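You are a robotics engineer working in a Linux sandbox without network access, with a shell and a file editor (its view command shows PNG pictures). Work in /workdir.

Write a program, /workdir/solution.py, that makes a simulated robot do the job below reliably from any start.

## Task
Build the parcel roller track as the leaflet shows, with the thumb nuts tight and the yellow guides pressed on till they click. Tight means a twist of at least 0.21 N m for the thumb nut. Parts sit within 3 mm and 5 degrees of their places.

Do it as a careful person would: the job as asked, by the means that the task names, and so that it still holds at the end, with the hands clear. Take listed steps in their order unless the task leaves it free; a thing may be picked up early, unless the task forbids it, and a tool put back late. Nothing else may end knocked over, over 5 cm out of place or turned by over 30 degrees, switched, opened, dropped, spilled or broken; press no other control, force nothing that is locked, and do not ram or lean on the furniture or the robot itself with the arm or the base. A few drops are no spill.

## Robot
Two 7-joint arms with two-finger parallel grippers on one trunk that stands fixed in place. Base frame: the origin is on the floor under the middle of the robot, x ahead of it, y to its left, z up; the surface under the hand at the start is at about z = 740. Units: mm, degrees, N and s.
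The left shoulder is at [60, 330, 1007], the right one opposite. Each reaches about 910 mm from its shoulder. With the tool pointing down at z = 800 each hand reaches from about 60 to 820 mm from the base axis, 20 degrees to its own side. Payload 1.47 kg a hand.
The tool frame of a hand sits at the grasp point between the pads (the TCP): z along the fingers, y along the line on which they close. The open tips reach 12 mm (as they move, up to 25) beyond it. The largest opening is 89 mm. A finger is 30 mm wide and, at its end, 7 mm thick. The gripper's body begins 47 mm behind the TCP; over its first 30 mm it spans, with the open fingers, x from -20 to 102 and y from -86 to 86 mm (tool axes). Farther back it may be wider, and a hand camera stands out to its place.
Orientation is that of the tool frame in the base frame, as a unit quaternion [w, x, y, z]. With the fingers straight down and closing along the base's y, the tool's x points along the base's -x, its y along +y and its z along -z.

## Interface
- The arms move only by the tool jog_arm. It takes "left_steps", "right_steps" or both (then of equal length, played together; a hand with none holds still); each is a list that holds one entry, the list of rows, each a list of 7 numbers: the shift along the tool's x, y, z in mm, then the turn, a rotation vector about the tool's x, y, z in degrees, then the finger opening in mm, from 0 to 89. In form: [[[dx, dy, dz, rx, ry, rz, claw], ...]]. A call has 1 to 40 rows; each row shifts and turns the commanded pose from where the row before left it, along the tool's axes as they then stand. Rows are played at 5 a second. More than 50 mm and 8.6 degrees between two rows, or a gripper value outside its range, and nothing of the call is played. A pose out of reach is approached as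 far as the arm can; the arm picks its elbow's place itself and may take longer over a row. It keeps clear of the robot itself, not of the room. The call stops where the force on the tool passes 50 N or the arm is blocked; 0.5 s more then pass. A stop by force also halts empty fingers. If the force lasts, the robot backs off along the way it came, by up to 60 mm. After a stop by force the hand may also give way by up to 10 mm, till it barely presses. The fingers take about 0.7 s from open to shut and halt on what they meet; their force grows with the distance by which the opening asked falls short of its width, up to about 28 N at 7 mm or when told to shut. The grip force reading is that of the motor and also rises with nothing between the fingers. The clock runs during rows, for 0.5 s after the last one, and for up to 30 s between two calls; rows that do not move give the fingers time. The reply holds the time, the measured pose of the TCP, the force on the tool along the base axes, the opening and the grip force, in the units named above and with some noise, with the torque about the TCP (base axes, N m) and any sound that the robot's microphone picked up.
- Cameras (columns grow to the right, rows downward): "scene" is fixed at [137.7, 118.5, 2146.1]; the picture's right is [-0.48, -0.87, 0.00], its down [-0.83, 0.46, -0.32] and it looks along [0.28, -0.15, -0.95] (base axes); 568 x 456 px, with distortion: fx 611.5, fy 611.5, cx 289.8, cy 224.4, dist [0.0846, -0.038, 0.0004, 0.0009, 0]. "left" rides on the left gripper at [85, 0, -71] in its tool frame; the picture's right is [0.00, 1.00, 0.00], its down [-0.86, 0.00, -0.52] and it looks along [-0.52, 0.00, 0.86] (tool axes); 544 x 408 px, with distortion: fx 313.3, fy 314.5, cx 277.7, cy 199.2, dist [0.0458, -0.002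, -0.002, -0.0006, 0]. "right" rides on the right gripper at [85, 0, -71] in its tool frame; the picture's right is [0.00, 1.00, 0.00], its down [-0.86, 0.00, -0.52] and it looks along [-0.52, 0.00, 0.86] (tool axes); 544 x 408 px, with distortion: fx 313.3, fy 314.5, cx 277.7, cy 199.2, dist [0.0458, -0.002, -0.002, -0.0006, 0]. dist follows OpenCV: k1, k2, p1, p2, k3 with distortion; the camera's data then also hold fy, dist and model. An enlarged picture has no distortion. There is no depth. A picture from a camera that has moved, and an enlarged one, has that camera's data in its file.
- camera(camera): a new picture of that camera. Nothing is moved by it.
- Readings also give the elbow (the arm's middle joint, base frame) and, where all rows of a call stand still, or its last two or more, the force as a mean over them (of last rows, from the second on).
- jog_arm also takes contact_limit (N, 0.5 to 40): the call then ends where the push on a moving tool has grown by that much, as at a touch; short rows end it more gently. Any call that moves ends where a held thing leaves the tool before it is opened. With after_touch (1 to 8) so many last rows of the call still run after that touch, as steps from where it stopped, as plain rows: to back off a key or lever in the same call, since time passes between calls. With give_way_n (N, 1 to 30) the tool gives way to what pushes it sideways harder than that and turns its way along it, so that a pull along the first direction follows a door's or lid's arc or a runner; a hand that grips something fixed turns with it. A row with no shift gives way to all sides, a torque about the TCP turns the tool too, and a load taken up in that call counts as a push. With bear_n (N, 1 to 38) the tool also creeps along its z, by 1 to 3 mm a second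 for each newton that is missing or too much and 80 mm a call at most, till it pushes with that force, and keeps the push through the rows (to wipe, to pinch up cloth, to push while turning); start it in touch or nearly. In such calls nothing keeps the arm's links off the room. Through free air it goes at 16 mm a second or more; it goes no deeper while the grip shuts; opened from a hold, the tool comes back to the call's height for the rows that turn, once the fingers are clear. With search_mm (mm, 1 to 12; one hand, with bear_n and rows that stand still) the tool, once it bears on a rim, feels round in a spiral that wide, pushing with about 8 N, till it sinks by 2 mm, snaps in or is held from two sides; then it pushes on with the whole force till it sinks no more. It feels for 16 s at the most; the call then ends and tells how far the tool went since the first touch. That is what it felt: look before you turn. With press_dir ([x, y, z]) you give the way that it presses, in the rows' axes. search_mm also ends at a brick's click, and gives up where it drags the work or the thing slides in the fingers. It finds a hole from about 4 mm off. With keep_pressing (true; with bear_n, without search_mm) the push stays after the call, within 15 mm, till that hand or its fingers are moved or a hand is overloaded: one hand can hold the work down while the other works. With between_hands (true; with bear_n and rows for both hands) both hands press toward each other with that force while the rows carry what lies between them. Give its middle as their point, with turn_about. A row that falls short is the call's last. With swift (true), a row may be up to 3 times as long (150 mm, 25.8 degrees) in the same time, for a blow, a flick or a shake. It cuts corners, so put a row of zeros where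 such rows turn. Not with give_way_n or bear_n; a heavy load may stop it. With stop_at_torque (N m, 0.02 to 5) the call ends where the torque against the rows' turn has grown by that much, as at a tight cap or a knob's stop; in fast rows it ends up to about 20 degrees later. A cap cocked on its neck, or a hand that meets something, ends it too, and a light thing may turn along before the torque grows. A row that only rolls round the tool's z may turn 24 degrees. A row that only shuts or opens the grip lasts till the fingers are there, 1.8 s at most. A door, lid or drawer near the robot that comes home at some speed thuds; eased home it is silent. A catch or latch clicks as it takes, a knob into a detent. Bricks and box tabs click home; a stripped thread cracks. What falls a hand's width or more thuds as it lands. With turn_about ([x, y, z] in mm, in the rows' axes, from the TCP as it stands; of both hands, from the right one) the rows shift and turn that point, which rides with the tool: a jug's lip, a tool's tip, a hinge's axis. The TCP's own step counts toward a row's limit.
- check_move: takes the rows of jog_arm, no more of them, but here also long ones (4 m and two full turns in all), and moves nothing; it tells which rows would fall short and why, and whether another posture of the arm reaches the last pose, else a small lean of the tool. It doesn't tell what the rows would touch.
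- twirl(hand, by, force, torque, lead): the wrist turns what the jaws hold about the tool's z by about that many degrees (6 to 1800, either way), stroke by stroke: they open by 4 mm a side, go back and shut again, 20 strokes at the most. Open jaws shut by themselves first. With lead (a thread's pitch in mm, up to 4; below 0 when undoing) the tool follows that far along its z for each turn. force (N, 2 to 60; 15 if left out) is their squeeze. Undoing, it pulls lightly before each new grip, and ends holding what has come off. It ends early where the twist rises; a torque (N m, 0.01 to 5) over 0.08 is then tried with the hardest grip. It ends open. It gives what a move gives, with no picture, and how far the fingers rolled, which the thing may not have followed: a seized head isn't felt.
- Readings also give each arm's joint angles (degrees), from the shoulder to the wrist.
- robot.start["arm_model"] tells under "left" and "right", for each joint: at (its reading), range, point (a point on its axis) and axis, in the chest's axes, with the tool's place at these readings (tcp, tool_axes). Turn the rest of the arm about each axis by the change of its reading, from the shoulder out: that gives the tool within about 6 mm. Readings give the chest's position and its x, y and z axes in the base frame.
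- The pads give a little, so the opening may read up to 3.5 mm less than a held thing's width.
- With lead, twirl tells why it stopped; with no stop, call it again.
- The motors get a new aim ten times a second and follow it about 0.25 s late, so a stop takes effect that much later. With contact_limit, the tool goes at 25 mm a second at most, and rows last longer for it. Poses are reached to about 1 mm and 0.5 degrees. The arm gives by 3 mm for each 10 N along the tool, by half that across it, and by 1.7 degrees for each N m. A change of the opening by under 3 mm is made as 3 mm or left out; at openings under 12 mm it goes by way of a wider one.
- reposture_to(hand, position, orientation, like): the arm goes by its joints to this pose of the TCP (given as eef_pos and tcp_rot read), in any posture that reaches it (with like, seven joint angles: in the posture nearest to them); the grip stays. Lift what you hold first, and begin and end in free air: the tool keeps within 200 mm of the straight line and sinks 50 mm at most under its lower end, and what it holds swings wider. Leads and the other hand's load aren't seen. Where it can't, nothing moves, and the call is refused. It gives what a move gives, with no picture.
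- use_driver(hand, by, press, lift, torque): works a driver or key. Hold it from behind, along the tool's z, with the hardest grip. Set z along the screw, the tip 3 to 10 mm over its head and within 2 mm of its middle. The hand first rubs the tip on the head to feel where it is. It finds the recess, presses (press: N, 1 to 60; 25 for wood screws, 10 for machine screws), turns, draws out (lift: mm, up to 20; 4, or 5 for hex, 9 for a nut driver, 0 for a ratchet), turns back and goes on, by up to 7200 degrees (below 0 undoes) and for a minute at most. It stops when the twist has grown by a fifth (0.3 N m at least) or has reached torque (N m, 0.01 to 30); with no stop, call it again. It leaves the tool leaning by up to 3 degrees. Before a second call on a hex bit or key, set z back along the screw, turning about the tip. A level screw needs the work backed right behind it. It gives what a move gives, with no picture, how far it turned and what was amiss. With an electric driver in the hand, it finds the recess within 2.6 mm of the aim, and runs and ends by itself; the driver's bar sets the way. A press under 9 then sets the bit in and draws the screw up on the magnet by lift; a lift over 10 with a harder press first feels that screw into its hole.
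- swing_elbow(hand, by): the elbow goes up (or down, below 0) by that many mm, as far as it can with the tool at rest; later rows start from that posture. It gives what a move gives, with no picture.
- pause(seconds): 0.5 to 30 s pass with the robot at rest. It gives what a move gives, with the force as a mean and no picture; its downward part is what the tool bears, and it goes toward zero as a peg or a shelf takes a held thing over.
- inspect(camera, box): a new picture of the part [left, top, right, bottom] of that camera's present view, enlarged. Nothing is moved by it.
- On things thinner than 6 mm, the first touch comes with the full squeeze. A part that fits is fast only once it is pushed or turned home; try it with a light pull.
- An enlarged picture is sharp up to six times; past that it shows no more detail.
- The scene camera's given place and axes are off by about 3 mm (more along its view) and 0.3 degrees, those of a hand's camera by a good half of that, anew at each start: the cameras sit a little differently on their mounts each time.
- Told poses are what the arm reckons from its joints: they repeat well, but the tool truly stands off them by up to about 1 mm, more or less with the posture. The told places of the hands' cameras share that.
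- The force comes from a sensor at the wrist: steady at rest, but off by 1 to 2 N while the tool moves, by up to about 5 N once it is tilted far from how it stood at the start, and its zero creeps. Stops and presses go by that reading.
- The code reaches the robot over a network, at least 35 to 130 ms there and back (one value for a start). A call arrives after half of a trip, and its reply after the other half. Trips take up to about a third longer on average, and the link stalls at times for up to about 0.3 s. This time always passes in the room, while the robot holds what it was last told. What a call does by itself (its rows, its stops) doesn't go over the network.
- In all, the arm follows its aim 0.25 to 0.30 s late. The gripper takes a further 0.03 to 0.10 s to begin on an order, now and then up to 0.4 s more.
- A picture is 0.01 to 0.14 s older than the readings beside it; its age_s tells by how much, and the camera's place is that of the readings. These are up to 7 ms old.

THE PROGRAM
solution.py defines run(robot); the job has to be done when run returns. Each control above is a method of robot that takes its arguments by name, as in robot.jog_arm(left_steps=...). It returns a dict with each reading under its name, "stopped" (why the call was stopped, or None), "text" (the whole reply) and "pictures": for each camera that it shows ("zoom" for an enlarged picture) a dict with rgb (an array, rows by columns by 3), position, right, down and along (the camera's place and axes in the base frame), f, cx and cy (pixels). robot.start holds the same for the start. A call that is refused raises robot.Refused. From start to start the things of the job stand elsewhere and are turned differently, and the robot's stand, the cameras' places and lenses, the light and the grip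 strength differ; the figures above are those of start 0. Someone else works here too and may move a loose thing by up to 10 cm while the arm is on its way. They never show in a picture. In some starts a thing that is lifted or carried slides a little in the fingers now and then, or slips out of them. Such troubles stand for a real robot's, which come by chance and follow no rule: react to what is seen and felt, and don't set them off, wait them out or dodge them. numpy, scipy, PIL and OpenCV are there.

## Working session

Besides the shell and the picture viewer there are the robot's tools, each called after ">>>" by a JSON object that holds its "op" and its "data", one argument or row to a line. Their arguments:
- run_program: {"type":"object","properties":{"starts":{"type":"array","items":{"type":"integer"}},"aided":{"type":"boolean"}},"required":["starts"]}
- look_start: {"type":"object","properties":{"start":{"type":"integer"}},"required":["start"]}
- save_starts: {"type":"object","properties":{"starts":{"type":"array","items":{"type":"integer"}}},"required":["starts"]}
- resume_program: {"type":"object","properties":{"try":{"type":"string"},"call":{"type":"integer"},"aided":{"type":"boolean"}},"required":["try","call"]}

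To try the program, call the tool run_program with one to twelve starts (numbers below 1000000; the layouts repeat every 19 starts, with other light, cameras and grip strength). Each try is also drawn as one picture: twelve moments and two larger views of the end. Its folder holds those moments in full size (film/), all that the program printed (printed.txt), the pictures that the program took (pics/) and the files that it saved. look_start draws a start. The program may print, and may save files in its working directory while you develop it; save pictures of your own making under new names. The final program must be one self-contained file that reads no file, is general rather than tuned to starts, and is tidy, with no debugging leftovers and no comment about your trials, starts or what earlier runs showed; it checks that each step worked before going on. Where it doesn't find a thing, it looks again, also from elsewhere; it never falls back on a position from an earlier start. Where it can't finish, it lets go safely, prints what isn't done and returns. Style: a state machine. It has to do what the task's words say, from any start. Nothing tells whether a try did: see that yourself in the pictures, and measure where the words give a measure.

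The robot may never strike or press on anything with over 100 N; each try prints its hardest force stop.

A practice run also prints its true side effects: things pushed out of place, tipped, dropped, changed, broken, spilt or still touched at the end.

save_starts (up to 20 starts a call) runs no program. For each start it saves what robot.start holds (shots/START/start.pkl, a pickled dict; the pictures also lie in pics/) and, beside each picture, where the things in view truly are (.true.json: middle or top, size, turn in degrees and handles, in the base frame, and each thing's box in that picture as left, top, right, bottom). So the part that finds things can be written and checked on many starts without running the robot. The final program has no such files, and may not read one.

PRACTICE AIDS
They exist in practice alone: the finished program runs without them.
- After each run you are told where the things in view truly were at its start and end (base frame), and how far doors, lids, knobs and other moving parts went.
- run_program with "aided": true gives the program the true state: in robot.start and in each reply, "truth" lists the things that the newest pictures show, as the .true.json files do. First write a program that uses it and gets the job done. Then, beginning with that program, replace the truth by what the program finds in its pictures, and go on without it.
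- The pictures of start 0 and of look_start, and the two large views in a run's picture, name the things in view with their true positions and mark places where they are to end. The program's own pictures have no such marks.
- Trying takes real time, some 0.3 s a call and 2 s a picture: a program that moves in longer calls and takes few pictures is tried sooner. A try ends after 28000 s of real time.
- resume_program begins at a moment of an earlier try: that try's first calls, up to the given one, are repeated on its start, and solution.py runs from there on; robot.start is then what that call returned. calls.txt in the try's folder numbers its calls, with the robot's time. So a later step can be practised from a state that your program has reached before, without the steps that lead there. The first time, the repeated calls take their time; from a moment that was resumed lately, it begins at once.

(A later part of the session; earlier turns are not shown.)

>>> {"op": "run_program", "data": {
  "starts": [5700,5701,5702,5703,5704,5705,5706,5707,5708,5709,5710,5711]
}}

```text
start 5700: the program ran to its end; ended at 1340 s after 729 calls; force stops 0; side effects: none; picture: runs/048_start5700/film.png
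truly, at the start (base frame, mm): notched rail middle [585.0, -355.0, 766.0], turned 0.0 degrees; notched rail middle [585.0, -415.0, 766.0], turned 0.0 degrees; steel roller middle [673.0, 120.0, 761.0], turned -90.0 degrees; steel roller middle [497.0, 120.0, 761.0], turned -90.0 degrees; steel roller middle [673.0, 178.0, 761.0], turned -90.0 degrees; steel roller middle [497.0, 178.0, 761.0], turned -90.0 degrees; steel roller middle [673.0, 236.0, 761.0], turned -90.0 degrees; steel roller middle [497.0, 236.0, 761.0], turned -90.0 degrees; steel roller middle [673.0, 294.0, 761.0], turned -90.0 degrees; end stop middle [470.0, -260.0, 780.0], turned -90.0 degrees; side guide middle [585.0, -475.0, 759.0], turned 0.0 degrees; side guide middle [532.0, -561.0, 759.0], turned -154.0 degrees; thumb nut middle [513.0, -78.0, 767.0], turned 110.0 degrees; thumb nut middle [407.0, -180.0, 767.0], turned 92.0 degrees; thumb nut middle [411.0, 3.0, 767.0], turned -49.0 degrees; thumb nut middle [494.0, -211.0, 767.0], turned -84.0 degrees
truly, at the end (base frame, mm): notched rail middle [701.0, -121.0, 773.0], turned 90.0 degrees; notched rail middle [570.0, -121.0, 773.0], turned 90.0 degrees; steel roller middle [636.0, -235.0, 778.0], turned -90.0 degrees; steel roller middle [635.0, -197.0, 778.0], turned -90.0 degrees; steel roller middle [636.0, -159.0, 778.0], turned -90.0 degrees; steel roller middle [635.0, -121.0, 778.0], turned -90.0 degrees; steel roller middle [635.0, -83.0, 778.0], turned -90.0 degrees; steel roller middle [635.0, -45.0, 778.0], turned -90.0 degrees; steel roller middle [635.0, -7.0, 778.0], turned -90.0 degrees; end stop middle [635.0, -272.0, 787.0], turned -90.0 degrees; side guide middle [701.0, -121.0, 796.0], turned 90.0 degrees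; side guide middle [570.0, -121.0, 796.0], turned -90.0 degrees; thumb nut middle [701.0, 32.0, 778.0], turned 100.0 degrees; thumb nut middle [569.0, -272.0, 778.0], turned 70.0 degrees; thumb nut middle [569.0, 32.0, 778.0], turned -51.0 degrees; thumb nut middle [701.0, -272.0, 778.0], turned -112.0 degrees
Trouble in PLACE: the right arm stopped: stopped in row 23 (right hand): the held thing left the tool; the commanded pose is now the measured one
The roller track is built.

start 5701: the program ran to its end; ended at 1181 s after 649 calls; force stops 0; side effects: none; picture: runs/048_start5701/film.png
truly, at the start (base frame, mm): notched rail middle [685.0, -205.0, 766.0], turned 0.0 degrees; notched rail middle [685.0, -265.0, 766.0], turned 0.0 degrees; steel roller middle [773.0, 270.0, 761.0], turned -90.0 degrees; steel roller middle [597.0, 270.0, 761.0], turned -90.0 degrees; steel roller middle [773.0, 328.0, 761.0], turned -90.0 degrees; steel roller middle [597.0, 328.0, 761.0], turned -90.0 degrees; steel roller middle [773.0, 386.0, 761.0], turned -90.0 degrees; steel roller middle [597.0, 386.0, 761.0], turned -90.0 degrees; steel roller middle [773.0, 444.0, 761.0], turned -90.0 degrees; end stop middle [570.0, -110.0, 780.0], turned -90.0 degrees; side guide middle [685.0, -325.0, 759.0], turned 0.0 degrees; side guide middle [782.0, -353.0, 759.0], turned 180.0 degrees; thumb nut middle [586.0, 34.0, 767.0], turned 4.0 degrees; thumb nut middle [496.0, -87.0, 758.0], turned -170.0 degrees; thumb nut middle [528.0, 48.0, 767.0], turned 173.0 degrees; thumb nut middle [510.0, -17.0, 767.0], turned -161.0 degrees
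truly, at the end (base frame, mm): notched rail middle [800.0, 32.0, 773.0], turned -90.0 degrees; notched rail middle [668.0, 31.0, 773.0], turned 90.0 degrees; steel roller middle [735.0, -82.0, 778.0], turned -90.0 degrees; steel roller middle [735.0, -44.0, 778.0], turned -90.0 degrees; steel roller middle [735.0, -7.0, 778.0], turned -90.0 degrees; steel roller middle [735.0, 31.0, 778.0], turned -90.0 degrees; steel roller middle [735.0, 69.0, 778.0], turned -90.0 degrees; steel roller middle [734.0, 107.0, 778.0], turned -90.0 degrees; steel roller middle [734.0, 145.0, 778.0], turned -90.0 degrees; end stop middle [735.0, -121.0, 787.0], turned -90.0 degrees; side guide middle [668.0, 31.0, 796.0], turned -90.0 degrees; side guide middle [800.0, 32.0, 796.0], turned -90.0 degrees; thumb nut middle [800.0, 183.0, 778.0], turned -99.0 degrees; thumb nut middle [669.0, -122.0, 778.0], turned 157.0 degrees; thumb nut middle [668.0, 182.0, 778.0], turned 159.0 degrees; thumb nut middle [801.0, -121.0, 778.0], turned -171.0 degrees
The roller track is built.

start 5702: the program ran to its end; ended at 1201 s after 686 calls; force stops 0; side effects: none; picture: runs/048_start5702/film.png
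truly, at the start (base frame, mm): notched rail middle [635.0, -305.0, 766.0], turned 0.0 degrees; notched rail middle [635.0, -365.0, 766.0], turned 0.0 degrees; steel roller middle [723.0, 170.0, 761.0], turned -90.0 degrees; steel roller middle [547.0, 170.0, 761.0], turned -90.0 degrees; steel roller middle [723.0, 228.0, 761.0], turned -90.0 degrees; steel roller middle [547.0, 228.0, 761.0], turned -90.0 degrees; steel roller middle [723.0, 286.0, 761.0], turned -90.0 degrees; steel roller middle [547.0, 286.0, 761.0], turned -90.0 degrees; steel roller middle [723.0, 344.0, 761.0], turned -90.0 degrees; end stop middle [520.0, -210.0, 780.0], turned -90.0 degrees; side guide middle [570.0, -414.0, 759.0], turned -178.0 degrees; side guide middle [613.0, -518.0, 759.0], turned 28.0 degrees; thumb nut middle [559.0, 65.0, 767.0], turned -136.0 degrees; thumb nut middle [464.0, -117.0, 767.0], turned -64.0 degrees; thumb nut middle [489.0, -60.0, 767.0], turned -152.0 degrees; thumb nut middle [544.0, -117.0, 767.0], turned -117.0 degrees
truly, at the end (base frame, mm): notched rail middle [751.0, -69.0, 773.0], turned 90.0 degrees; notched rail middle [619.0, -70.0, 773.0], turned 90.0 degrees; steel roller middle [685.0, -184.0, 778.0], turned -90.0 degrees; steel roller middle [685.0, -146.0, 778.0], turned -90.0 degrees; steel roller middle [684.0, -108.0, 778.0], turned -90.0 degrees; steel roller middle [684.0, -70.0, 778.0], turned -90.0 degrees; steel roller middle [685.0, -31.0, 778.0], turned -90.0 degrees; steel roller middle [684.0, 6.0, 778.0], turned -90.0 degrees; steel roller middle [684.0, 45.0, 778.0], turned -90.0 degrees; end stop middle [685.0, -221.0, 787.0], turned -90.0 degrees; side guide middle [751.0, -69.0, 796.0], turned 90.0 degrees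; side guide middle [619.0, -70.0, 796.0], turned 90.0 degrees; thumb nut middle [750.0, 83.0, 778.0], turned -169.0 degrees; thumb nut middle [619.0, -222.0, 778.0], turned -80.0 degrees; thumb nut middle [618.0, 82.0, 778.0], turned -173.0 degrees; thumb nut middle [751.0, -221.0, 778.0], turned -137.0 degrees
The roller track is built.

start 5703: the program ran to its end; ended at 1215 s after 649 calls; force stops 0; side effects: none; picture: runs/048_start5703/film.png
truly, at the start (base frame, mm): notched rail middle [585.0, -205.0, 766.0], turned 0.0 degrees; notched rail middle [585.0, -265.0, 766.0], turned 0.0 degrees; steel roller middle [673.0, 270.0, 761.0], turned -90.0 degrees; steel roller middle [497.0, 270.0, 761.0], turned -90.0 degrees; steel roller middle [673.0, 328.0, 761.0], turned -90.0 degrees; steel roller middle [497.0, 328.0, 761.0], turned -90.0 degrees; steel roller middle [673.0, 386.0, 761.0], turned -90.0 degrees; steel roller middle [497.0, 386.0, 761.0], turned -90.0 degrees; steel roller middle [673.0, 444.0, 761.0], turned -90.0 degrees; end stop middle [470.0, -110.0, 780.0], turned -90.0 degrees; side guide middle [585.0, -325.0, 759.0], turned 0.0 degrees; side guide middle [518.0, -408.0, 759.0], turned -6.0 degrees; thumb nut middle [467.0, 207.0, 767.0], turned 167.0 degrees; thumb nut middle [517.0, 205.0, 767.0], turned -172.0 degrees; thumb nut middle [408.0, 26.0, 767.0], turned -130.0 degrees; thumb nut middle [437.0, 150.0, 767.0], turned 64.0 degrees
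truly, at the end (base frame, mm): notched rail middle [701.0, 30.0, 773.0], turned 90.0 degrees; notched rail middle [569.0, 31.0, 773.0], turned 90.0 degrees; steel roller middle [634.0, -84.0, 778.0], turned -90.0 degrees; steel roller middle [635.0, -46.0, 778.0], turned -90.0 degrees; steel roller middle [634.0, -8.0, 778.0], turned -90.0 degrees; steel roller middle [634.0, 30.0, 778.0], turned -90.0 degrees; steel roller middle [634.0, 68.0, 778.0], turned -90.0 degrees; steel roller middle [634.0, 106.0, 778.0], turned -90.0 degrees; steel roller middle [635.0, 144.0, 778.0], turned -90.0 degrees; end stop middle [635.0, -122.0, 787.0], turned -90.0 degrees; side guide middle [701.0, 30.0, 796.0], turned -90.0 degrees; side guide middle [569.0, 31.0, 796.0], turned 90.0 degrees; thumb nut middle [568.0, 182.0, 778.0], turned 156.0 degrees; thumb nut middle [700.0, 182.0, 778.0], turned 158.0 degrees; thumb nut middle [569.0, -122.0, 778.0], turned -173.0 degrees; thumb nut middle [701.0, -122.0, 778.0], turned 40.0 degrees
The roller track is built.

start 5704: the program ran to its end; ended at 1238 s after 685 calls; force stops 0; side effects: none; picture: runs/048_start5704/film.png
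truly, at the start (base frame, mm): notched rail middle [585.0, -305.0, 766.0], turned 0.0 degrees; notched rail middle [659.0, -372.0, 766.0], turned 2.0 degrees; steel roller middle [673.0, 170.0, 761.0], turned -90.0 degrees; steel roller middle [497.0, 170.0, 761.0], turned -90.0 degrees; steel roller middle [673.0, 228.0, 761.0], turned -90.0 degrees; steel roller middle [497.0, 228.0, 761.0], turned -90.0 degrees; steel roller middle [673.0, 286.0, 761.0], turned -90.0 degrees; steel roller middle [497.0, 286.0, 761.0], turned -90.0 degrees; steel roller middle [673.0, 344.0, 761.0], turned -90.0 degrees; end stop middle [470.0, -210.0, 780.0], turned -90.0 degrees; side guide middle [585.0, -425.0, 759.0], turned 0.0 degrees; side guide middle [566.0, -543.0, 747.0], turned 3.0 degrees; thumb nut middle [513.0, 119.0, 767.0], turned 65.0 degrees; thumb nut middle [407.0, 1.0, 767.0], turned 70.0 degrees; thumb nut middle [426.0, -71.0, 767.0], turned -87.0 degrees; thumb nut middle [503.0, -63.0, 767.0], turned -88.0 degrees
truly, at the end (base frame, mm): notched rail middle [569.0, -70.0, 773.0], turned 90.0 degrees; notched rail middle [701.0, -70.0, 773.0], turned 90.0 degrees; steel roller middle [635.0, -184.0, 778.0], turned -90.0 degrees; steel roller middle [636.0, -146.0, 778.0], turned -90.0 degrees; steel roller middle [635.0, -108.0, 778.0], turned -90.0 degrees; steel roller middle [635.0, -70.0, 778.0], turned -90.0 degrees; steel roller middle [635.0, -32.0, 778.0], turned -90.0 degrees; steel roller middle [634.0, 6.0, 778.0], turned -90.0 degrees; steel roller middle [634.0, 44.0, 778.0], turned -90.0 degrees; end stop middle [635.0, -222.0, 787.0], turned -90.0 degrees; side guide middle [701.0, -70.0, 796.0], turned -90.0 degrees; side guide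 middle [569.0, -70.0, 796.0], turned 90.0 degrees; thumb nut middle [700.0, 82.0, 778.0], turned 39.0 degrees; thumb nut middle [568.0, 82.0, 778.0], turned 67.0 degrees; thumb nut middle [569.0, -222.0, 778.0], turned -110.0 degrees; thumb nut middle [701.0, -222.0, 778.0], turned -110.0 degrees
The roller track is built.

start 5705: the program ran to its end; ended at 1177 s after 668 calls; force stops 0; side effects: none; picture: runs/048_start5705/film.png
truly, at the start (base frame, mm): notched rail middle [535.0, -255.0, 766.0], turned 0.0 degrees; notched rail middle [535.0, -315.0, 766.0], turned 0.0 degrees; steel roller middle [623.0, 220.0, 761.0], turned -90.0 degrees; steel roller middle [447.0, 220.0, 761.0], turned -90.0 degrees; steel roller middle [623.0, 278.0, 761.0], turned -90.0 degrees; steel roller middle [447.0, 278.0, 761.0], turned -90.0 degrees; steel roller middle [623.0, 336.0, 761.0], turned -90.0 degrees; steel roller middle [447.0, 336.0, 761.0], turned -90.0 degrees; steel roller middle [623.0, 394.0, 761.0], turned -90.0 degrees; end stop middle [420.0, -160.0, 780.0], turned -90.0 degrees; side guide middle [535.0, -375.0, 759.0], turned 0.0 degrees; side guide middle [622.0, -476.0, 758.0], turned -15.0 degrees; thumb nut middle [416.0, 163.0, 767.0], turned 153.0 degrees; thumb nut middle [404.0, 99.0, 767.0], turned 61.0 degrees; thumb nut middle [360.0, -168.0, 767.0], turned 136.0 degrees; thumb nut middle [397.0, -7.0, 767.0], turned 143.0 degrees
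truly, at the end (base frame, mm): notched rail middle [650.0, -20.0, 773.0], turned 90.0 degrees; notched rail middle [518.0, -20.0, 773.0], turned 90.0 degrees; steel roller middle [584.0, -135.0, 778.0], turned -90.0 degrees; steel roller middle [584.0, -96.0, 778.0], turned -90.0 degrees; steel roller middle [583.0, -59.0, 778.0], turned -90.0 degrees; steel roller middle [584.0, -21.0, 778.0], turned -90.0 degrees; steel roller middle [583.0, 17.0, 778.0], turned -90.0 degrees; steel roller middle [583.0, 55.0, 778.0], turned -90.0 degrees; steel roller middle [585.0, 94.0, 778.0], turned -90.0 degrees; end stop middle [585.0, -172.0, 787.0], turned -90.0 degrees; side guide middle [518.0, -20.0, 796.0], turned 90.0 degrees; side guide middle [650.0, -20.0, 796.0], turned -90.0 degrees; thumb nut middle [650.0, 132.0, 778.0], turned 120.0 degrees; thumb nut middle [518.0, 132.0, 778.0], turned 36.0 degrees; thumb nut middle [518.0, -172.0, 778.0], turned 127.0 degrees; thumb nut middle [650.0, -172.0, 778.0], turned 100.0 degrees
The roller track is built.

start 5706: the program ran to its end; ended at 1231 s after 683 calls; force stops 0; side effects: none; picture: runs/048_start5706/film.png
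truly, at the start (base frame, mm): notched rail middle [635.0, -355.0, 766.0], turned 0.0 degrees; notched rail middle [635.0, -415.0, 766.0], turned 0.0 degrees; steel roller middle [723.0, 120.0, 761.0], turned -90.0 degrees; steel roller middle [547.0, 120.0, 761.0], turned -90.0 degrees; steel roller middle [723.0, 178.0, 761.0], turned -90.0 degrees; steel roller middle [547.0, 178.0, 761.0], turned -90.0 degrees; steel roller middle [723.0, 236.0, 761.0], turned -90.0 degrees; steel roller middle [547.0, 236.0, 761.0], turned -90.0 degrees; steel roller middle [723.0, 294.0, 761.0], turned -90.0 degrees; end stop middle [520.0, -260.0, 780.0], turned -90.0 degrees; side guide middle [635.0, -475.0, 759.0], turned 0.0 degrees; side guide middle [576.0, -556.0, 759.0], turned 172.0 degrees; thumb nut middle [601.0, 301.0, 767.0], turned -44.0 degrees; thumb nut middle [471.0, -209.0, 767.0], turned -174.0 degrees; thumb nut middle [461.0, 65.0, 767.0], turned 22.0 degrees; thumb nut middle [527.0, -113.0, 767.0], turned -109.0 degrees
truly, at the end (base frame, mm): notched rail middle [751.0, -119.0, 773.0], turned 90.0 degrees; notched rail middle [619.0, -119.0, 773.0], turned 90.0 degrees; steel roller middle [685.0, -234.0, 778.0], turned -90.0 degrees; steel roller middle [686.0, -196.0, 778.0], turned -90.0 degrees; steel roller middle [685.0, -158.0, 778.0], turned -90.0 degrees; steel roller middle [685.0, -119.0, 778.0], turned -90.0 degrees; steel roller middle [686.0, -81.0, 778.0], turned -90.0 degrees; steel roller middle [684.0, -43.0, 778.0], turned -90.0 degrees; steel roller middle [685.0, -5.0, 778.0], turned -90.0 degrees; end stop middle [685.0, -272.0, 787.0], turned -90.0 degrees; side guide middle [751.0, -119.0, 796.0], turned -90.0 degrees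; side guide middle [619.0, -119.0, 796.0], turned -90.0 degrees; thumb nut middle [751.0, 32.0, 778.0], turned -81.0 degrees; thumb nut middle [619.0, -272.0, 778.0], turned 160.0 degrees; thumb nut middle [619.0, 32.0, 778.0], turned 9.0 degrees; thumb nut middle [751.0, -272.0, 778.0], turned -141.0 degrees
The roller track is built.

start 5707: the program ran to its end; ended at 1486 s after 951 calls; force stops 0; side effects: none; picture: runs/048_start5707/film.png
truly, at the start (base frame, mm): notched rail middle [585.0, -355.0, 766.0], turned 0.0 degrees; notched rail middle [585.0, -415.0, 766.0], turned 0.0 degrees; steel roller middle [673.0, 120.0, 761.0], turned -90.0 degrees; steel roller middle [497.0, 120.0, 761.0], turned -90.0 degrees; steel roller middle [673.0, 178.0, 761.0], turned -90.0 degrees; steel roller middle [497.0, 178.0, 761.0], turned -90.0 degrees; steel roller middle [673.0, 236.0, 761.0], turned -90.0 degrees; steel roller middle [497.0, 236.0, 761.0], turned -90.0 degrees; steel roller middle [673.0, 294.0, 761.0], turned -90.0 degrees; end stop middle [470.0, -260.0, 780.0], turned -90.0 degrees; side guide middle [585.0, -475.0, 759.0], turned 0.0 degrees; side guide middle [585.0, -527.0, 759.0], turned 0.0 degrees; thumb nut middle [511.0, 51.0, 767.0], turned -32.0 degrees; thumb nut middle [467.0, -109.0, 767.0], turned -141.0 degrees; thumb nut middle [450.0, -184.0, 767.0], turned 83.0 degrees; thumb nut middle [751.0, -177.0, 767.0], turned -174.0 degrees
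truly, at the end (base frame, mm): notched rail middle [701.0, -120.0, 773.0], turned 90.0 degrees; notched rail middle [569.0, -120.0, 773.0], turned 90.0 degrees; steel roller middle [634.0, -234.0, 778.0], turned -90.0 degrees; steel roller middle [635.0, -196.0, 778.0], turned -90.0 degrees; steel roller middle [635.0, -158.0, 778.0], turned -90.0 degrees; steel roller middle [635.0, -120.0, 778.0], turned -90.0 degrees; steel roller middle [634.0, -82.0, 778.0], turned -90.0 degrees; steel roller middle [634.0, -44.0, 778.0], turned -90.0 degrees; steel roller middle [635.0, -6.0, 778.0], turned -90.0 degrees; end stop middle [635.0, -272.0, 787.0], turned -90.0 degrees; side guide middle [701.0, -120.0, 796.0], turned -90.0 degrees; side guide middle [569.0, -120.0, 796.0], turned 90.0 degrees; thumb nut middle [701.0, 32.0, 778.0], turned -50.0 degrees; thumb nut middle [569.0, 32.0, 778.0], turned -141.0 degrees; thumb nut middle [568.0, -272.0, 778.0], turned 40.0 degrees; thumb nut middle [700.0, -272.0, 778.0], turned 157.0 degrees
Trouble in GRIP: the fingers shut to 0.0 mm on the rail
Trouble in PLACE: the right arm stopped: stopped in row 5 (right hand): the held thing left the tool; the commanded pose is now the measured one
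Trouble in PLACE: the right arm stopped: stopped in row 10 (right hand): the held thing left the tool; the commanded pose is now the measured one
Trouble in PLACE: the left arm stopped: stopped in row 5 (left hand): the held thing left the tool; the commanded pose is now the measured one
The roller track is built.

start 5708: the program ran to its end; ended at 1328 s after 762 calls; force stops 0; side effects: none; picture: runs/048_start5708/film.png
truly, at the start (base frame, mm): notched rail middle [626.0, -388.0, 766.0], turned -178.0 degrees; notched rail middle [635.0, -465.0, 766.0], turned 0.0 degrees; steel roller middle [723.0, 70.0, 761.0], turned -90.0 degrees; steel roller middle [547.0, 70.0, 761.0], turned -90.0 degrees; steel roller middle [723.0, 128.0, 761.0], turned -90.0 degrees; steel roller middle [547.0, 128.0, 761.0], turned -90.0 degrees; steel roller middle [723.0, 186.0, 761.0], turned -90.0 degrees; steel roller middle [547.0, 186.0, 761.0], turned -90.0 degrees; steel roller middle [723.0, 244.0, 761.0], turned -90.0 degrees; end stop middle [520.0, -310.0, 780.0], turned -90.0 degrees; side guide middle [624.0, -619.0, 759.0], turned 173.0 degrees; side guide middle [635.0, -577.0, 759.0], turned 0.0 degrees; thumb nut middle [614.0, 277.0, 767.0], turned -141.0 degrees; thumb nut middle [457.0, 2.0, 767.0], turned 145.0 degrees; thumb nut middle [557.0, -21.0, 767.0], turned 117.0 degrees; thumb nut middle [557.0, -251.0, 767.0], turned -39.0 degrees
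truly, at the end (base frame, mm): notched rail middle [751.0, -170.0, 773.0], turned -90.0 degrees; notched rail middle [619.0, -170.0, 773.0], turned 90.0 degrees; steel roller middle [685.0, -284.0, 778.0], turned -90.0 degrees; steel roller middle [685.0, -246.0, 778.0], turned -90.0 degrees; steel roller middle [684.0, -208.0, 778.0], turned -90.0 degrees; steel roller middle [685.0, -170.0, 778.0], turned -90.0 degrees; steel roller middle [684.0, -132.0, 778.0], turned -90.0 degrees; steel roller middle [685.0, -94.0, 778.0], turned -90.0 degrees; steel roller middle [685.0, -56.0, 778.0], turned -90.0 degrees; end stop middle [685.0, -322.0, 787.0], turned -90.0 degrees; side guide middle [619.0, -170.0, 796.0], turned -90.0 degrees; side guide middle [751.0, -170.0, 796.0], turned -90.0 degrees; thumb nut middle [750.0, -18.0, 778.0], turned -168.0 degrees; thumb nut middle [618.0, -18.0, 778.0], turned 128.0 degrees; thumb nut middle [619.0, -322.0, 778.0], turned 69.0 degrees; thumb nut middle [751.0, -322.0, 778.0], turned -50.0 degrees
Trouble in PLACE: the left arm stopped: stopped in row 5 (left hand): the held thing left the tool; the commanded pose is now the measured one
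Trouble in GRIP: the fingers shut to 0.0 mm on the side guide
The roller track is built.

start 5709: the program ran to its end; ended at 1261 s after 694 calls; force stops 0; side effects: none; picture: runs/048_start5709/film.png
truly, at the start (base frame, mm): notched rail middle [535.0, -355.0, 766.0], turned 0.0 degrees; notched rail middle [535.0, -415.0, 766.0], turned 0.0 degrees; steel roller middle [623.0, 120.0, 761.0], turned -90.0 degrees; steel roller middle [447.0, 120.0, 761.0], turned -90.0 degrees; steel roller middle [623.0, 178.0, 761.0], turned -90.0 degrees; steel roller middle [447.0, 178.0, 761.0], turned -90.0 degrees; steel roller middle [623.0, 236.0, 761.0], turned -90.0 degrees; steel roller middle [447.0, 236.0, 761.0], turned -90.0 degrees; steel roller middle [623.0, 294.0, 761.0], turned -90.0 degrees; end stop middle [420.0, -260.0, 780.0], turned -90.0 degrees; side guide middle [535.0, -475.0, 759.0], turned 0.0 degrees; side guide middle [571.0, -531.0, 759.0], turned 6.0 degrees; thumb nut middle [357.0, 17.0, 767.0], turned 73.0 degrees; thumb nut middle [710.0, 31.0, 767.0], turned 6.0 degrees; thumb nut middle [386.0, -307.0, 767.0], turned 36.0 degrees; thumb nut middle [360.0, -178.0, 767.0], turned -70.0 degrees
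truly, at the end (base frame, mm): notched rail middle [650.0, -119.0, 773.0], turned 90.0 degrees; notched rail middle [518.0, -121.0, 773.0], turned 90.0 degrees; steel roller middle [584.0, -234.0, 778.0], turned -89.0 degrees; steel roller middle [584.0, -196.0, 778.0], turned -89.0 degrees; steel roller middle [584.0, -158.0, 778.0], turned -89.0 degrees; steel roller middle [583.0, -120.0, 778.0], turned -89.0 degrees; steel roller middle [584.0, -82.0, 778.0], turned -89.0 degrees; steel roller middle [584.0, -44.0, 778.0], turned -89.0 degrees; steel roller middle [583.0, -6.0, 778.0], turned -90.0 degrees; end stop middle [584.0, -272.0, 787.0], turned -90.0 degrees; side guide middle [518.0, -121.0, 796.0], turned 90.0 degrees; side guide middle [650.0, -119.0, 796.0], turned 90.0 degrees; thumb nut middle [518.0, 32.0, 778.0], turned 72.0 degrees; thumb nut middle [650.0, 32.0, 778.0], turned -23.0 degrees; thumb nut middle [650.0, -272.0, 778.0], turned -3.0 degrees; thumb nut middle [518.0, -272.0, 778.0], turned -112.0 degrees
Trouble in PLACE: the right arm stopped: stopped in row 5 (right hand): the held thing left the tool; the commanded pose is now the measured one
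The roller track is built.

start 5710: the program ran to its end; ended at 1258 s after 698 calls; force stops 0; side effects: none; picture: runs/048_start5710/film.png
truly, at the start (base frame, mm): notched rail middle [635.0, -305.0, 766.0], turned 0.0 degrees; notched rail middle [635.0, -365.0, 766.0], turned 0.0 degrees; steel roller middle [723.0, 170.0, 761.0], turned -90.0 degrees; steel roller middle [547.0, 170.0, 761.0], turned -90.0 degrees; steel roller middle [723.0, 228.0, 761.0], turned -90.0 degrees; steel roller middle [547.0, 228.0, 761.0], turned -90.0 degrees; steel roller middle [723.0, 286.0, 761.0], turned -90.0 degrees; steel roller middle [547.0, 286.0, 761.0], turned -90.0 degrees; steel roller middle [723.0, 344.0, 761.0], turned -90.0 degrees; end stop middle [520.0, -210.0, 780.0], turned -90.0 degrees; side guide middle [635.0, -425.0, 759.0], turned 0.0 degrees; side guide middle [635.0, -477.0, 759.0], turned 0.0 degrees; thumb nut middle [803.0, -9.0, 767.0], turned 69.0 degrees; thumb nut middle [486.0, 45.0, 767.0], turned 1.0 degrees; thumb nut middle [478.0, -71.0, 767.0], turned 66.0 degrees; thumb nut middle [461.0, -173.0, 767.0], turned -22.0 degrees
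truly, at the end (base frame, mm): notched rail middle [750.0, -70.0, 773.0], turned 90.0 degrees; notched rail middle [619.0, -71.0, 773.0], turned 90.0 degrees; steel roller middle [686.0, -185.0, 778.0], turned -90.0 degrees; steel roller middle [685.0, -146.0, 778.0], turned -90.0 degrees; steel roller middle [684.0, -108.0, 778.0], turned -90.0 degrees; steel roller middle [685.0, -71.0, 778.0], turned -90.0 degrees; steel roller middle [684.0, -32.0, 778.0], turned -90.0 degrees; steel roller middle [684.0, 6.0, 778.0], turned -90.0 degrees; steel roller middle [684.0, 44.0, 778.0], turned -90.0 degrees; end stop middle [685.0, -221.0, 787.0], turned -90.0 degrees; side guide middle [750.0, -70.0, 796.0], turned -90.0 degrees; side guide middle [619.0, -71.0, 796.0], turned 90.0 degrees; thumb nut middle [750.0, 82.0, 778.0], turned 41.0 degrees; thumb nut middle [618.0, 82.0, 778.0], turned -23.0 degrees; thumb nut middle [751.0, -222.0, 778.0], turned 38.0 degrees; thumb nut middle [619.0, -222.0, 778.0], turned -48.0 degrees
The roller track is built.

start 5711: the program ran to its end; ended at 1295 s after 722 calls; force stops 0; side effects: none; picture: runs/048_start5711/film.png
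truly, at the start (base frame, mm): notched rail middle [635.0, -305.0, 766.0], turned 0.0 degrees; notched rail middle [635.0, -365.0, 766.0], turned 0.0 degrees; steel roller middle [723.0, 170.0, 761.0], turned -90.0 degrees; steel roller middle [547.0, 170.0, 761.0], turned -90.0 degrees; steel roller middle [723.0, 228.0, 761.0], turned -90.0 degrees; steel roller middle [547.0, 228.0, 761.0], turned -90.0 degrees; steel roller middle [723.0, 286.0, 761.0], turned -90.0 degrees; steel roller middle [547.0, 286.0, 761.0], turned -90.0 degrees; steel roller middle [723.0, 344.0, 761.0], turned -90.0 degrees; end stop middle [520.0, -210.0, 780.0], turned -90.0 degrees; side guide middle [709.0, -456.0, 759.0], turned -170.0 degrees; side guide middle [705.0, -560.0, 750.0], turned 171.0 degrees; thumb nut middle [546.0, 341.0, 767.0], turned 36.0 degrees; thumb nut middle [520.0, 2.0, 767.0], turned 90.0 degrees; thumb nut middle [494.0, 50.0, 767.0], turned -17.0 degrees; thumb nut middle [569.0, -252.0, 767.0], turned -100.0 degrees
truly, at the end (base frame, mm): notched rail middle [749.0, -70.0, 773.0], turned 90.0 degrees; notched rail middle [618.0, -70.0, 773.0], turned 90.0 degrees; steel roller middle [683.0, -184.0, 778.0], turned -90.0 degrees; steel roller middle [683.0, -146.0, 778.0], turned -90.0 degrees; steel roller middle [683.0, -108.0, 778.0], turned -90.0 degrees; steel roller middle [684.0, -70.0, 778.0], turned -90.0 degrees; steel roller middle [683.0, -32.0, 778.0], turned -90.0 degrees; steel roller middle [683.0, 6.0, 778.0], turned -90.0 degrees; steel roller middle [684.0, 44.0, 778.0], turned -90.0 degrees; end stop middle [684.0, -222.0, 787.0], turned -90.0 degrees; side guide middle [749.0, -70.0, 796.0], turned -90.0 degrees; side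 guide middle [618.0, -70.0, 796.0], turned 90.0 degrees; thumb nut middle [749.0, 82.0, 778.0], turned -18.0 degrees; thumb nut middle [618.0, -222.0, 778.0], turned 38.0 degrees; thumb nut middle [617.0, 82.0, 778.0], turned -22.0 degrees; thumb nut middle [750.0, -222.0, 778.0], turned -139.0 degrees
Trouble in GRIP: the fingers met something on their way to the side guide
The roller track is built.
```

```bash
cd /workdir; md5sum solution.py; wc -l solution.py; ls runs | tail -20; ls runs/048_start5707
```

```text
65ea49023ab6e14c5529bc5d167e2b94  solution.py
2204 solution.py
046_start476
046_start495
046_start514
046_start533
046_start552
046_start571
046_start590
047_start495
048_start5700
048_start5701
048_start5702
048_start5703
048_start5704
048_start5705
048_start5706
048_start5707
048_start5708
048_start5709
048_start5710
048_start5711
calls.txt
film
film.png
pics
printed.txt
solution.py
```

View /workdir/runs/048_start5707/film.png

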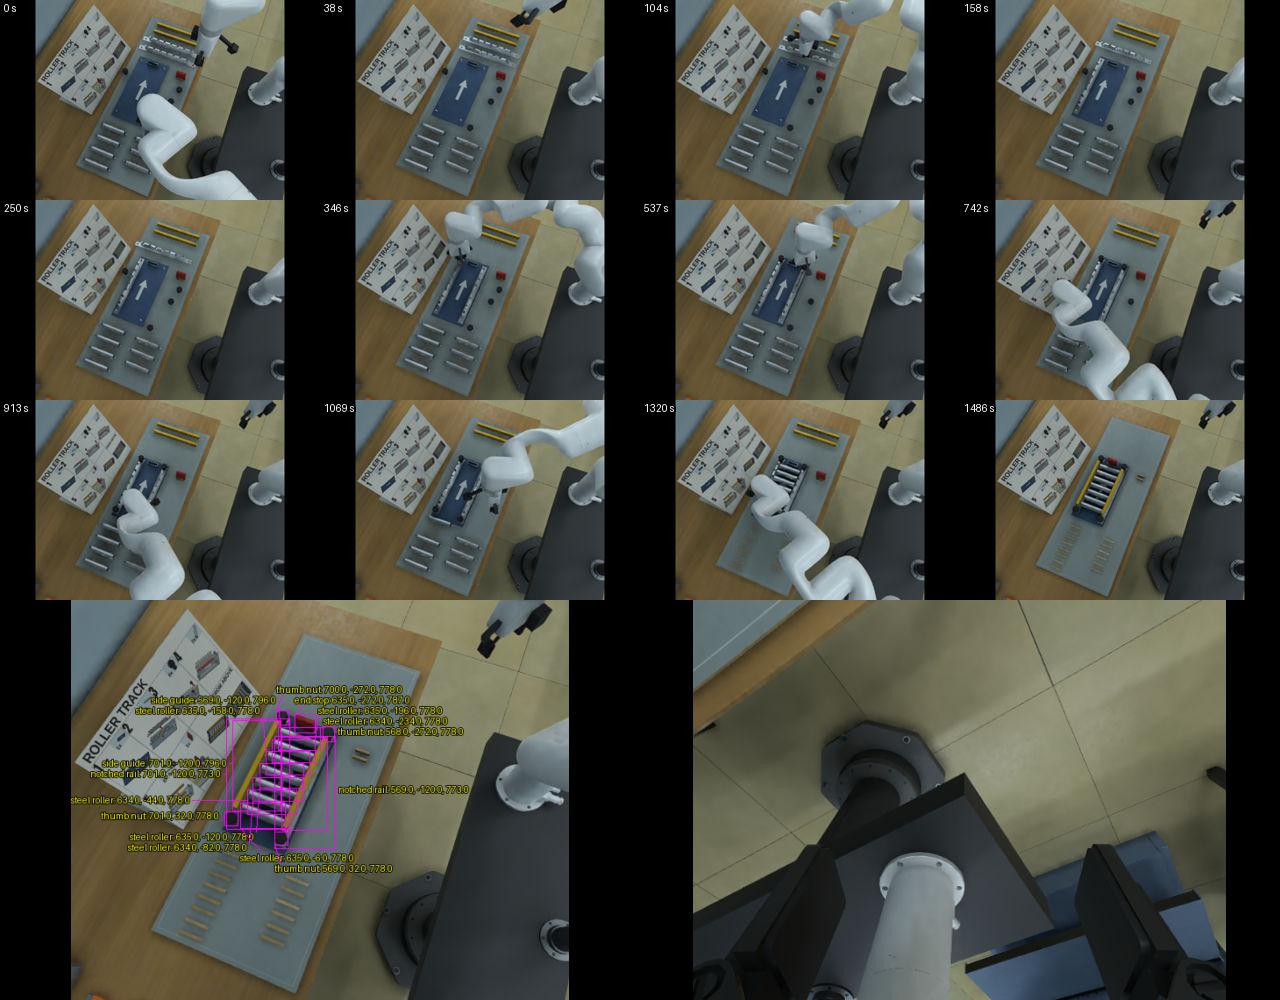

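```bash
cd /workdir; for d in runs/048_*; do echo "== $d"; cat $d/printed.txt; done; sed -n 1,140p solution.py
```

```text
== runs/048_start5700
Trouble in PLACE: the right arm stopped: stopped in row 23 (right hand): the held thing left the tool; the commanded pose is now the measured one
The roller track is built.
== runs/048_start5701
The roller track is built.
== runs/048_start5702
The roller track is built.
== runs/048_start5703
The roller track is built.
== runs/048_start5704
The roller track is built.
== runs/048_start5705
The roller track is built.
== runs/048_start5706
The roller track is built.
== runs/048_start5707
Trouble in GRIP: the fingers shut to 0.0 mm on the rail
Trouble in PLACE: the right arm stopped: stopped in row 5 (right hand): the held thing left the tool; the commanded pose is now the measured one
Trouble in PLACE: the right arm stopped: stopped in row 10 (right hand): the held thing left the tool; the commanded pose is now the measured one
Trouble in PLACE: the left arm stopped: stopped in row 5 (left hand): the held thing left the tool; the commanded pose is now the measured one
The roller track is built.
== runs/048_start5708
Trouble in PLACE: the left arm stopped: stopped in row 5 (left hand): the held thing left the tool; the commanded pose is now the measured one
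Trouble in GRIP: the fingers shut to 0.0 mm on the side guide
The roller track is built.
== runs/048_start5709
Trouble in PLACE: the right arm stopped: stopped in row 5 (right hand): the held thing left the tool; the commanded pose is now the measured one
The roller track is built.
== runs/048_start5710
The roller track is built.
== runs/048_start5711
Trouble in GRIP: the fingers met something on their way to the side guide
The roller track is built.
"""Builds the parcel roller track: rails, thumb nuts, rollers, side guides and end stop.

Things are found by fitting the edges of their models to the pictures: first in wide views of the
table, then closely with the camera of the hand that takes them. The job is a state machine (class
Job). Lengths are in mm, angles in degrees and forces in N; a pose is a 4 x 4 matrix, in the base
frame unless stated.
"""
import itertools
import math
import re
from dataclasses import dataclass, replace
from enum import Enum, auto
from functools import cached_property, lru_cache

import cv2
import numpy as np
from scipy.optimize import linear_sum_assignment
from scipy.spatial import ConvexHull
from scipy.spatial.transform import Rotation

TABLE_Z, MAT_Z, BED_Z = 740.0, 749.0, 756.0


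# --------------------------------------------------------------------------------------------
# Poses
# --------------------------------------------------------------------------------------------

def make_pose(position, axes):
    pose = np.eye(4)
    pose[:3, :3], pose[:3, 3] = axes, position
    return pose


def shift(x=0.0, y=0.0, z=0.0):
    return make_pose((x, y, z), np.eye(3))


def turn(x=0.0, y=0.0, z=0.0):
    """The pose that turns by the rotation vector (x, y, z)."""
    return make_pose((0, 0, 0), cv2.Rodrigues(np.radians([x, y, z]))[0])


def twist(six):
    return shift(*six[:3]) @ turn(*six[3:])


def untwist(pose):
    return np.r_[pose[:3, 3], Rotation.from_matrix(pose[:3, :3]).as_rotvec(degrees=True)]


def invert(pose):
    return make_pose(-pose[:3, :3].T @ pose[:3, 3], pose[:3, :3].T)


def place(pose, points):
    return np.asarray(points, float) @ pose[:3, :3].T + pose[:3, 3]


def raised(pose, by):
    return shift(z=by) @ pose


def heading_of(vector):
    return math.degrees(math.atan2(vector[1], vector[0]))


def wrap(angle, period=360.0):
    return (angle + period / 2) % period - period / 2


def levelled(pose):
    """The pose with its z set upright."""
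    return shift(*pose[:3, 3]) @ turn(z=heading_of(pose[:3, 0]))


def angle_between(a, b):
    return math.degrees(math.acos(max(-1.0, min(1.0, float(np.dot(a, b))))))


def apart(a, b):
    return float(np.linalg.norm(a[:3, 3] - b[:3, 3]))


def ramp(value, zero, one):
    return np.clip((value - zero) / (one - zero), 0.0, 1.0)


# --------------------------------------------------------------------------------------------
# Models of the things
# --------------------------------------------------------------------------------------------

METAL, BLACK, YELLOW, RED, BLUE, WHITE, SHADE = range(7)


def block(xs, ys, zs):
    return np.array(list(itertools.product(xs, ys, zs)), float)


def lathe(profile, at=(0.0, 0.0), sides=24, lobes=0.0):
    """Corners of a round body along z from (radius, z) pairs; lobes is the height of six ribs."""
    angle = np.arange(sides) * 2 * np.pi / sides
    ribs = lobes * np.cos(6 * angle)
    return np.vstack([np.c_[at[0] + (r + ribs) * np.cos(angle), at[1] + (r + ribs) * np.sin(angle),
                            np.full(sides, z)] for r, z in profile])


class Solid:
    """A convex piece of a thing, in one paint."""

    def __init__(self, paint, corners):
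        self.paint, self.corners = paint, np.asarray(corners, float)
        self.hull = ConvexHull(self.corners)
        planes = np.unique(self.hull.equations.round(4), axis=0)
        self.normals, self.offsets = planes[:, :3], planes[:, 3]

    def depth(self, points):
        """How far outside the points lie; below 0 is inside."""
        return (points @ self.normals.T + self.offsets).max(axis=-1)

    def hides(self, eye, points):
        at_eye = self.normals @ eye + self.offsets + 0.04
        fall = at_eye - (points @ self.normals.T + self.offsets + 0.04)
        crossing = at_eye / np.where(np.abs(fall) < 1e-9, 1e-9, fall)
        enters = np.where(fall > -1e-9, crossing, 0.0).max(axis=1).clip(min=0.0)
        leaves = np.where(fall <= -1e-9, crossing, 1.0).min(axis=1).clip(max=1.0)
        return enters < leaves

    def cover(self, points, up, margin):
        """How far the points have to go along up for all to stay clear of the solid by margin."""
        rate = self.normals @ up
        rate[np.abs(rate) < 1e-6] = 1e-6
        crossing = (margin - self.offsets - points @ self.normals.T) / rate
        enters, leaves = crossing[:, rate < 0].max(axis=1), crossing[:, rate > 0].min(axis=1)
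        return leaves[enters < leaves].max(initial=-np.inf)

    def edge_samples(self):
        """Rows of: point, step along the edge, the normals of its two faces, paint."""
        rows, normals, facets = [], self.hull.equations[:, :3], self.hull.simplices
        for a, neighbours in enumerate(self.hull.neighbors):
            for b in neighbours[neighbours > a]:
```

```bash
cd /workdir; for s in 5707 5708 5711; do echo "== $s"; wc -l runs/048_start$s/calls.txt; ls runs/048_start$s/pics | wc -l; done; head -c 6000 runs/048_start5707/calls.txt; ls runs/048_start5707/pics | head -80
```

```text
== 5707
951 runs/048_start5707/calls.txt
602
== 5708
762 runs/048_start5708/calls.txt
350
== 5711
722 runs/048_start5711/calls.txt
272
1 3.3 s reposture_to
2 6.7 s reposture_to
3 9.3 s reposture_to
4 12.3 s jog_arm
5 12.4 s camera
6 14.4 s jog_arm
7 14.4 s camera
8 16.4 s jog_arm
9 16.4 s camera
10 19.1 s jog_arm
11 20.7 s reposture_to
12 23.2 s reposture_to
13 25.4 s jog_arm
14 25.4 s camera
15 27.4 s jog_arm
16 27.4 s camera
17 30.3 s jog_arm
18 30.3 s camera
19 33.0 s jog_arm
20 35.8 s reposture_to
21 37.8 s reposture_to
22 37.8 s camera
23 37.8 s inspect
24 37.9 s inspect
25 38.0 s inspect
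26 38.0 s inspect
27 38.0 s inspect
28 38.1 s inspect
29 38.1 s inspect
30 38.2 s inspect
31 38.2 s inspect
32 40.3 s reposture_to
33 43.8 s reposture_to
34 45.6 s jog_arm
35 45.6 s camera
36 48.4 s jog_arm
37 51.0 s reposture_to
38 53.3 s reposture_to
39 53.3 s camera
40 53.4 s inspect
41 53.4 s inspect
42 53.5 s inspect
43 53.5 s inspect
44 53.6 s inspect
45 53.6 s inspect
46 53.7 s inspect
47 53.7 s inspect
48 53.8 s inspect
49 56.1 s reposture_to
50 58.0 s reposture_to
51 58.0 s camera
52 58.0 s inspect
53 58.1 s inspect
54 58.1 s inspect
55 58.2 s inspect
56 58.2 s inspect
57 58.3 s inspect
58 58.3 s inspect
59 58.4 s inspect
60 58.4 s inspect
61 60.4 s reposture_to
62 72.8 s reposture_to
63 72.8 s camera
64 72.9 s inspect
65 72.9 s inspect
66 73.0 s inspect
67 73.0 s inspect
68 73.1 s inspect
69 73.1 s inspect
70 73.2 s inspect
71 73.2 s inspect
72 73.3 s inspect
73 75.6 s reposture_to
74 78.1 s reposture_to
75 78.1 s camera
76 78.2 s inspect
77 78.2 s inspect
78 78.3 s inspect
79 78.3 s inspect
80 78.4 s inspect
81 78.4 s inspect
82 78.5 s inspect
83 78.5 s inspect
84 78.6 s inspect
85 80.4 s reposture_to
86 84.9 s reposture_to
87 89.3 s jog_arm
88 89.4 s camera
89 98.3 s jog_arm
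90 98.4 s camera
91 100.0 s jog_arm
92 102.2 s jog_arm
93 103.6 s jog_arm
94 105.0 s jog_arm
95 110.7 s jog_arm
96 110.7 s camera
97 111.8 s jog_arm
98 115.1 s jog_arm
99 116.3 s jog_arm
100 120.4 s jog_arm
101 120.5 s camera
102 124.8 s jog_arm
103 124.9 s camera
104 133.6 s jog_arm
105 133.7 s camera
106 135.3 s jog_arm
107 137.5 s jog_arm
108 138.9 s jog_arm
109 140.1 s jog_arm
110 141.2 s jog_arm
111 143.9 s jog_arm
112 146.3 s reposture_to
113 148.9 s reposture_to
114 151.6 s jog_arm
115 151.6 s camera
116 153.9 s jog_arm
117 155.9 s reposture_to
118 158.1 s reposture_to
119 158.1 s camera
120 158.2 s inspect
121 158.2 s inspect
122 158.3 s inspect
123 158.3 s inspect
124 158.4 s inspect
125 158.4 s inspect
126 158.5 s inspect
127 158.6 s inspect
128 158.6 s inspect
129 160.2 s reposture_to
130 162.8 s reposture_to
131 162.9 s camera
132 162.9 s inspect
133 163.0 s inspect
134 163.0 s inspect
135 163.1 s inspect
136 163.1 s inspect
137 163.2 s inspect
138 163.2 s inspect
139 163.3 s inspect
140 163.3 s inspect
141 166.1 s reposture_to
142 178.5 s reposture_to
143 178.6 s camera
144 178.6 s inspect
145 178.7 s inspect
146 178.8 s inspect
147 178.8 s inspect
148 178.9 s inspect
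149 178.9 s inspect
150 179.0 s inspect
151 179.0 s inspect
152 179.1 s inspect
153 181.4 s reposture_to
154 184.1 s reposture_to
155 184.2 s camera
156 184.2 s inspect
157 184.3 s inspect
158 184.3 s inspect
159 184.3 s inspect
160 184.4 s inspect
161 184.5 s inspect
162 184.5 s inspect
163 184.6 s inspect
164 184.6 s inspect
165 186.5 s reposture_to
166 191.6 s reposture_to
167 195.2 s jog_arm
168 195.3 s camera
169 204.3 s jog_arm
170 204.3 s camera
171 205.9 s jog_arm
172 208.1 s jog_arm
173 209.3 s jog_arm
174 210.7 s jog_arm
175 212.3 s jog_arm
176 213.5 s jog_arm
177 215.8 s jog_arm
178 217.5 s reposture_to
179 220.1 s reposture_to
180 222.7 s jog_arm
181 222.8 s camera
182 225.0 s jog_arm
183 227.6 s reposture_to
184 229.1 s reposture_to
185 229.1 s camera
186 229.2 s inspect
187 229.2 s inspect
188 229.2 s inspect
189 229.3 s inspect
190 229.3 s inspect
191 229.4 s inspect
192 229.4 s inspect
193 229.5 s inspect
194 229.6 s inspect
195 231.1 s reposture_to
196 233.7 s reposture_to
197 233.8 s camera
198 233.8 s inspect
199 233.9 s inspect
200 233.9 s inspect
201 234.0 s inspect
202 234.0 s inspect
203 234.1 s inspect
204 234.1 s inspect
205 234.2 s inspect
206 234.2 s inspect
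207 236.9 s reposture_to
208 249.9 s reposture_to
209 249.9 s camera
210 250.0 s inspect
211 250.1 s inspect
212 250.1 s inspect
213 250.2 s inspect
214 250.2 s inspect
215 250.2 s inspect
216 250.3 s inspect
217 250.3 s inspect
218 250.4 s inspect
219 252.7 s reposture_to
220 255.2 s reposture_to
221 255.2 s camera
222 255.2 s inspect
223 255.3 s inspect
224 255.3 s inspect
225 255.4 s inspect
226 255.4 s inspect
227 255.5 s inspect
228 255.6 s inspect
229 255.6 s inspect
230 255.7 s inspect
231 258.2 s reposture_to
232 263.8 s reposture_to
233 267.4 s jog_arm
234 267.5 s camera
235 276.3 s jog_arm
236 276.4 s camera
237 277.9 s jog_arm
238 280.1 s jog_arm
239 281.5 s jog_arm
240 282.9 s jog_arm
241 288.6 s jog_arm
242 288.6 s camera
243 289.8 s jog_arm
244 293.2 s jog_arm
245 294.4 s jog_arm
246 298.4 s jog_arm
247 298.4 s camera
248 300.5 s jog_arm
249 300.6 s camera
250 303.6 s jog_arm
251 303.7 s camera
252 306.9 s jog_arm
253 306.9 s camera
254 308.3 s jog_arm
255 309.9 s jog_arm
256 311.3 s jog_arm
257 312.7 s jog_arm
258 316.1 s jog_arm
259 316.2 s camera
260 317.3 s jog_arm
261 319.3 s jog_arm
262 320.5 s jog_arm
263 322.5 s jog_arm
264 322.5 s camera
265 327.1 s jog_arm
266 329.1 s jog_arm
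267 331.7 s jog_arm
268 333.1 s jog_arm
269 336.0 s jog_arm
270 338.2 s jog_arm
271 340.9 s jog_arm
272 343.1 s jog_arm
273 345.5 s jog_arm
274 346.9 s jog_arm
275 349.9 s jog_arm
276 351.6 s jog_arm
277 354.3 s jog_arm
278 356.5 s jog_arm
279 359.8 s jog_arm
280 361.1 s jog_arm
281 364.1 s jog_arm
282 366.3 s jog_arm
283 369.6 s jog_arm
284 371.0 s jog_arm
285 373.5 s jog_arm
286 374.9 s jog_arm
287 377.6 s jog_arm
288 379.0 s jog_arm
289 382.1 s jog_arm
290 384.3 s jog_arm
291 387.6 s jog_arm
292 389.0 s jog_arm
293 391.7 s jog_arm
294 393.1 s jog_arm
295 395.6 s jog_arm
296 396.9 s jog_arm
297 400.0 s jog_arm
298 401.4 s jog_arm
299 404.2 s jog_arm
300 406.4 s jog_arm
301 409.9 s jog_arm
302 4000_left.json
000_left.png
000_right.json
000_right.png
000_scene.json
000_scene.png
007_left.json
007_left.png
009_left.json
009_left.png
011_left.json
011_left.png
018_right.json
018_right.png
020_right.json
020_right.png
022_right.json
022_right.png
027_right.json
027_right.png
028_zoom.json
028_zoom.png
029_zoom.json
029_zoom.png
030_zoom.json
030_zoom.png
031_zoom.json
031_zoom.png
032_zoom.json
032_zoom.png
034_zoom.json
034_zoom.png
035_zoom.json
035_zoom.png
036_zoom.json
036_zoom.png
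037_zoom.json
037_zoom.png
042_right.json
042_right.png
047_right.json
047_right.png
048_zoom.json
048_zoom.png
049_zoom.json
049_zoom.png
050_zoom.json
050_zoom.png
051_zoom.json
051_zoom.png
052_zoom.json
052_zoom.png
053_zoom.json
053_zoom.png
054_zoom.json
054_zoom.png
055_zoom.json
055_zoom.png
056_zoom.json
056_zoom.png
060_left.json
060_left.png
061_zoom.json
061_zoom.png
062_zoom.json
062_zoom.png
063_zoom.json
063_zoom.png
064_zoom.json
064_zoom.png
065_zoom.json
065_zoom.png
066_zoom.json
066_zoom.png
067_zoom.json
067_zoom.png
068_zoom.json
068_zoom.png
069_zoom.json
069_zoom.png
```

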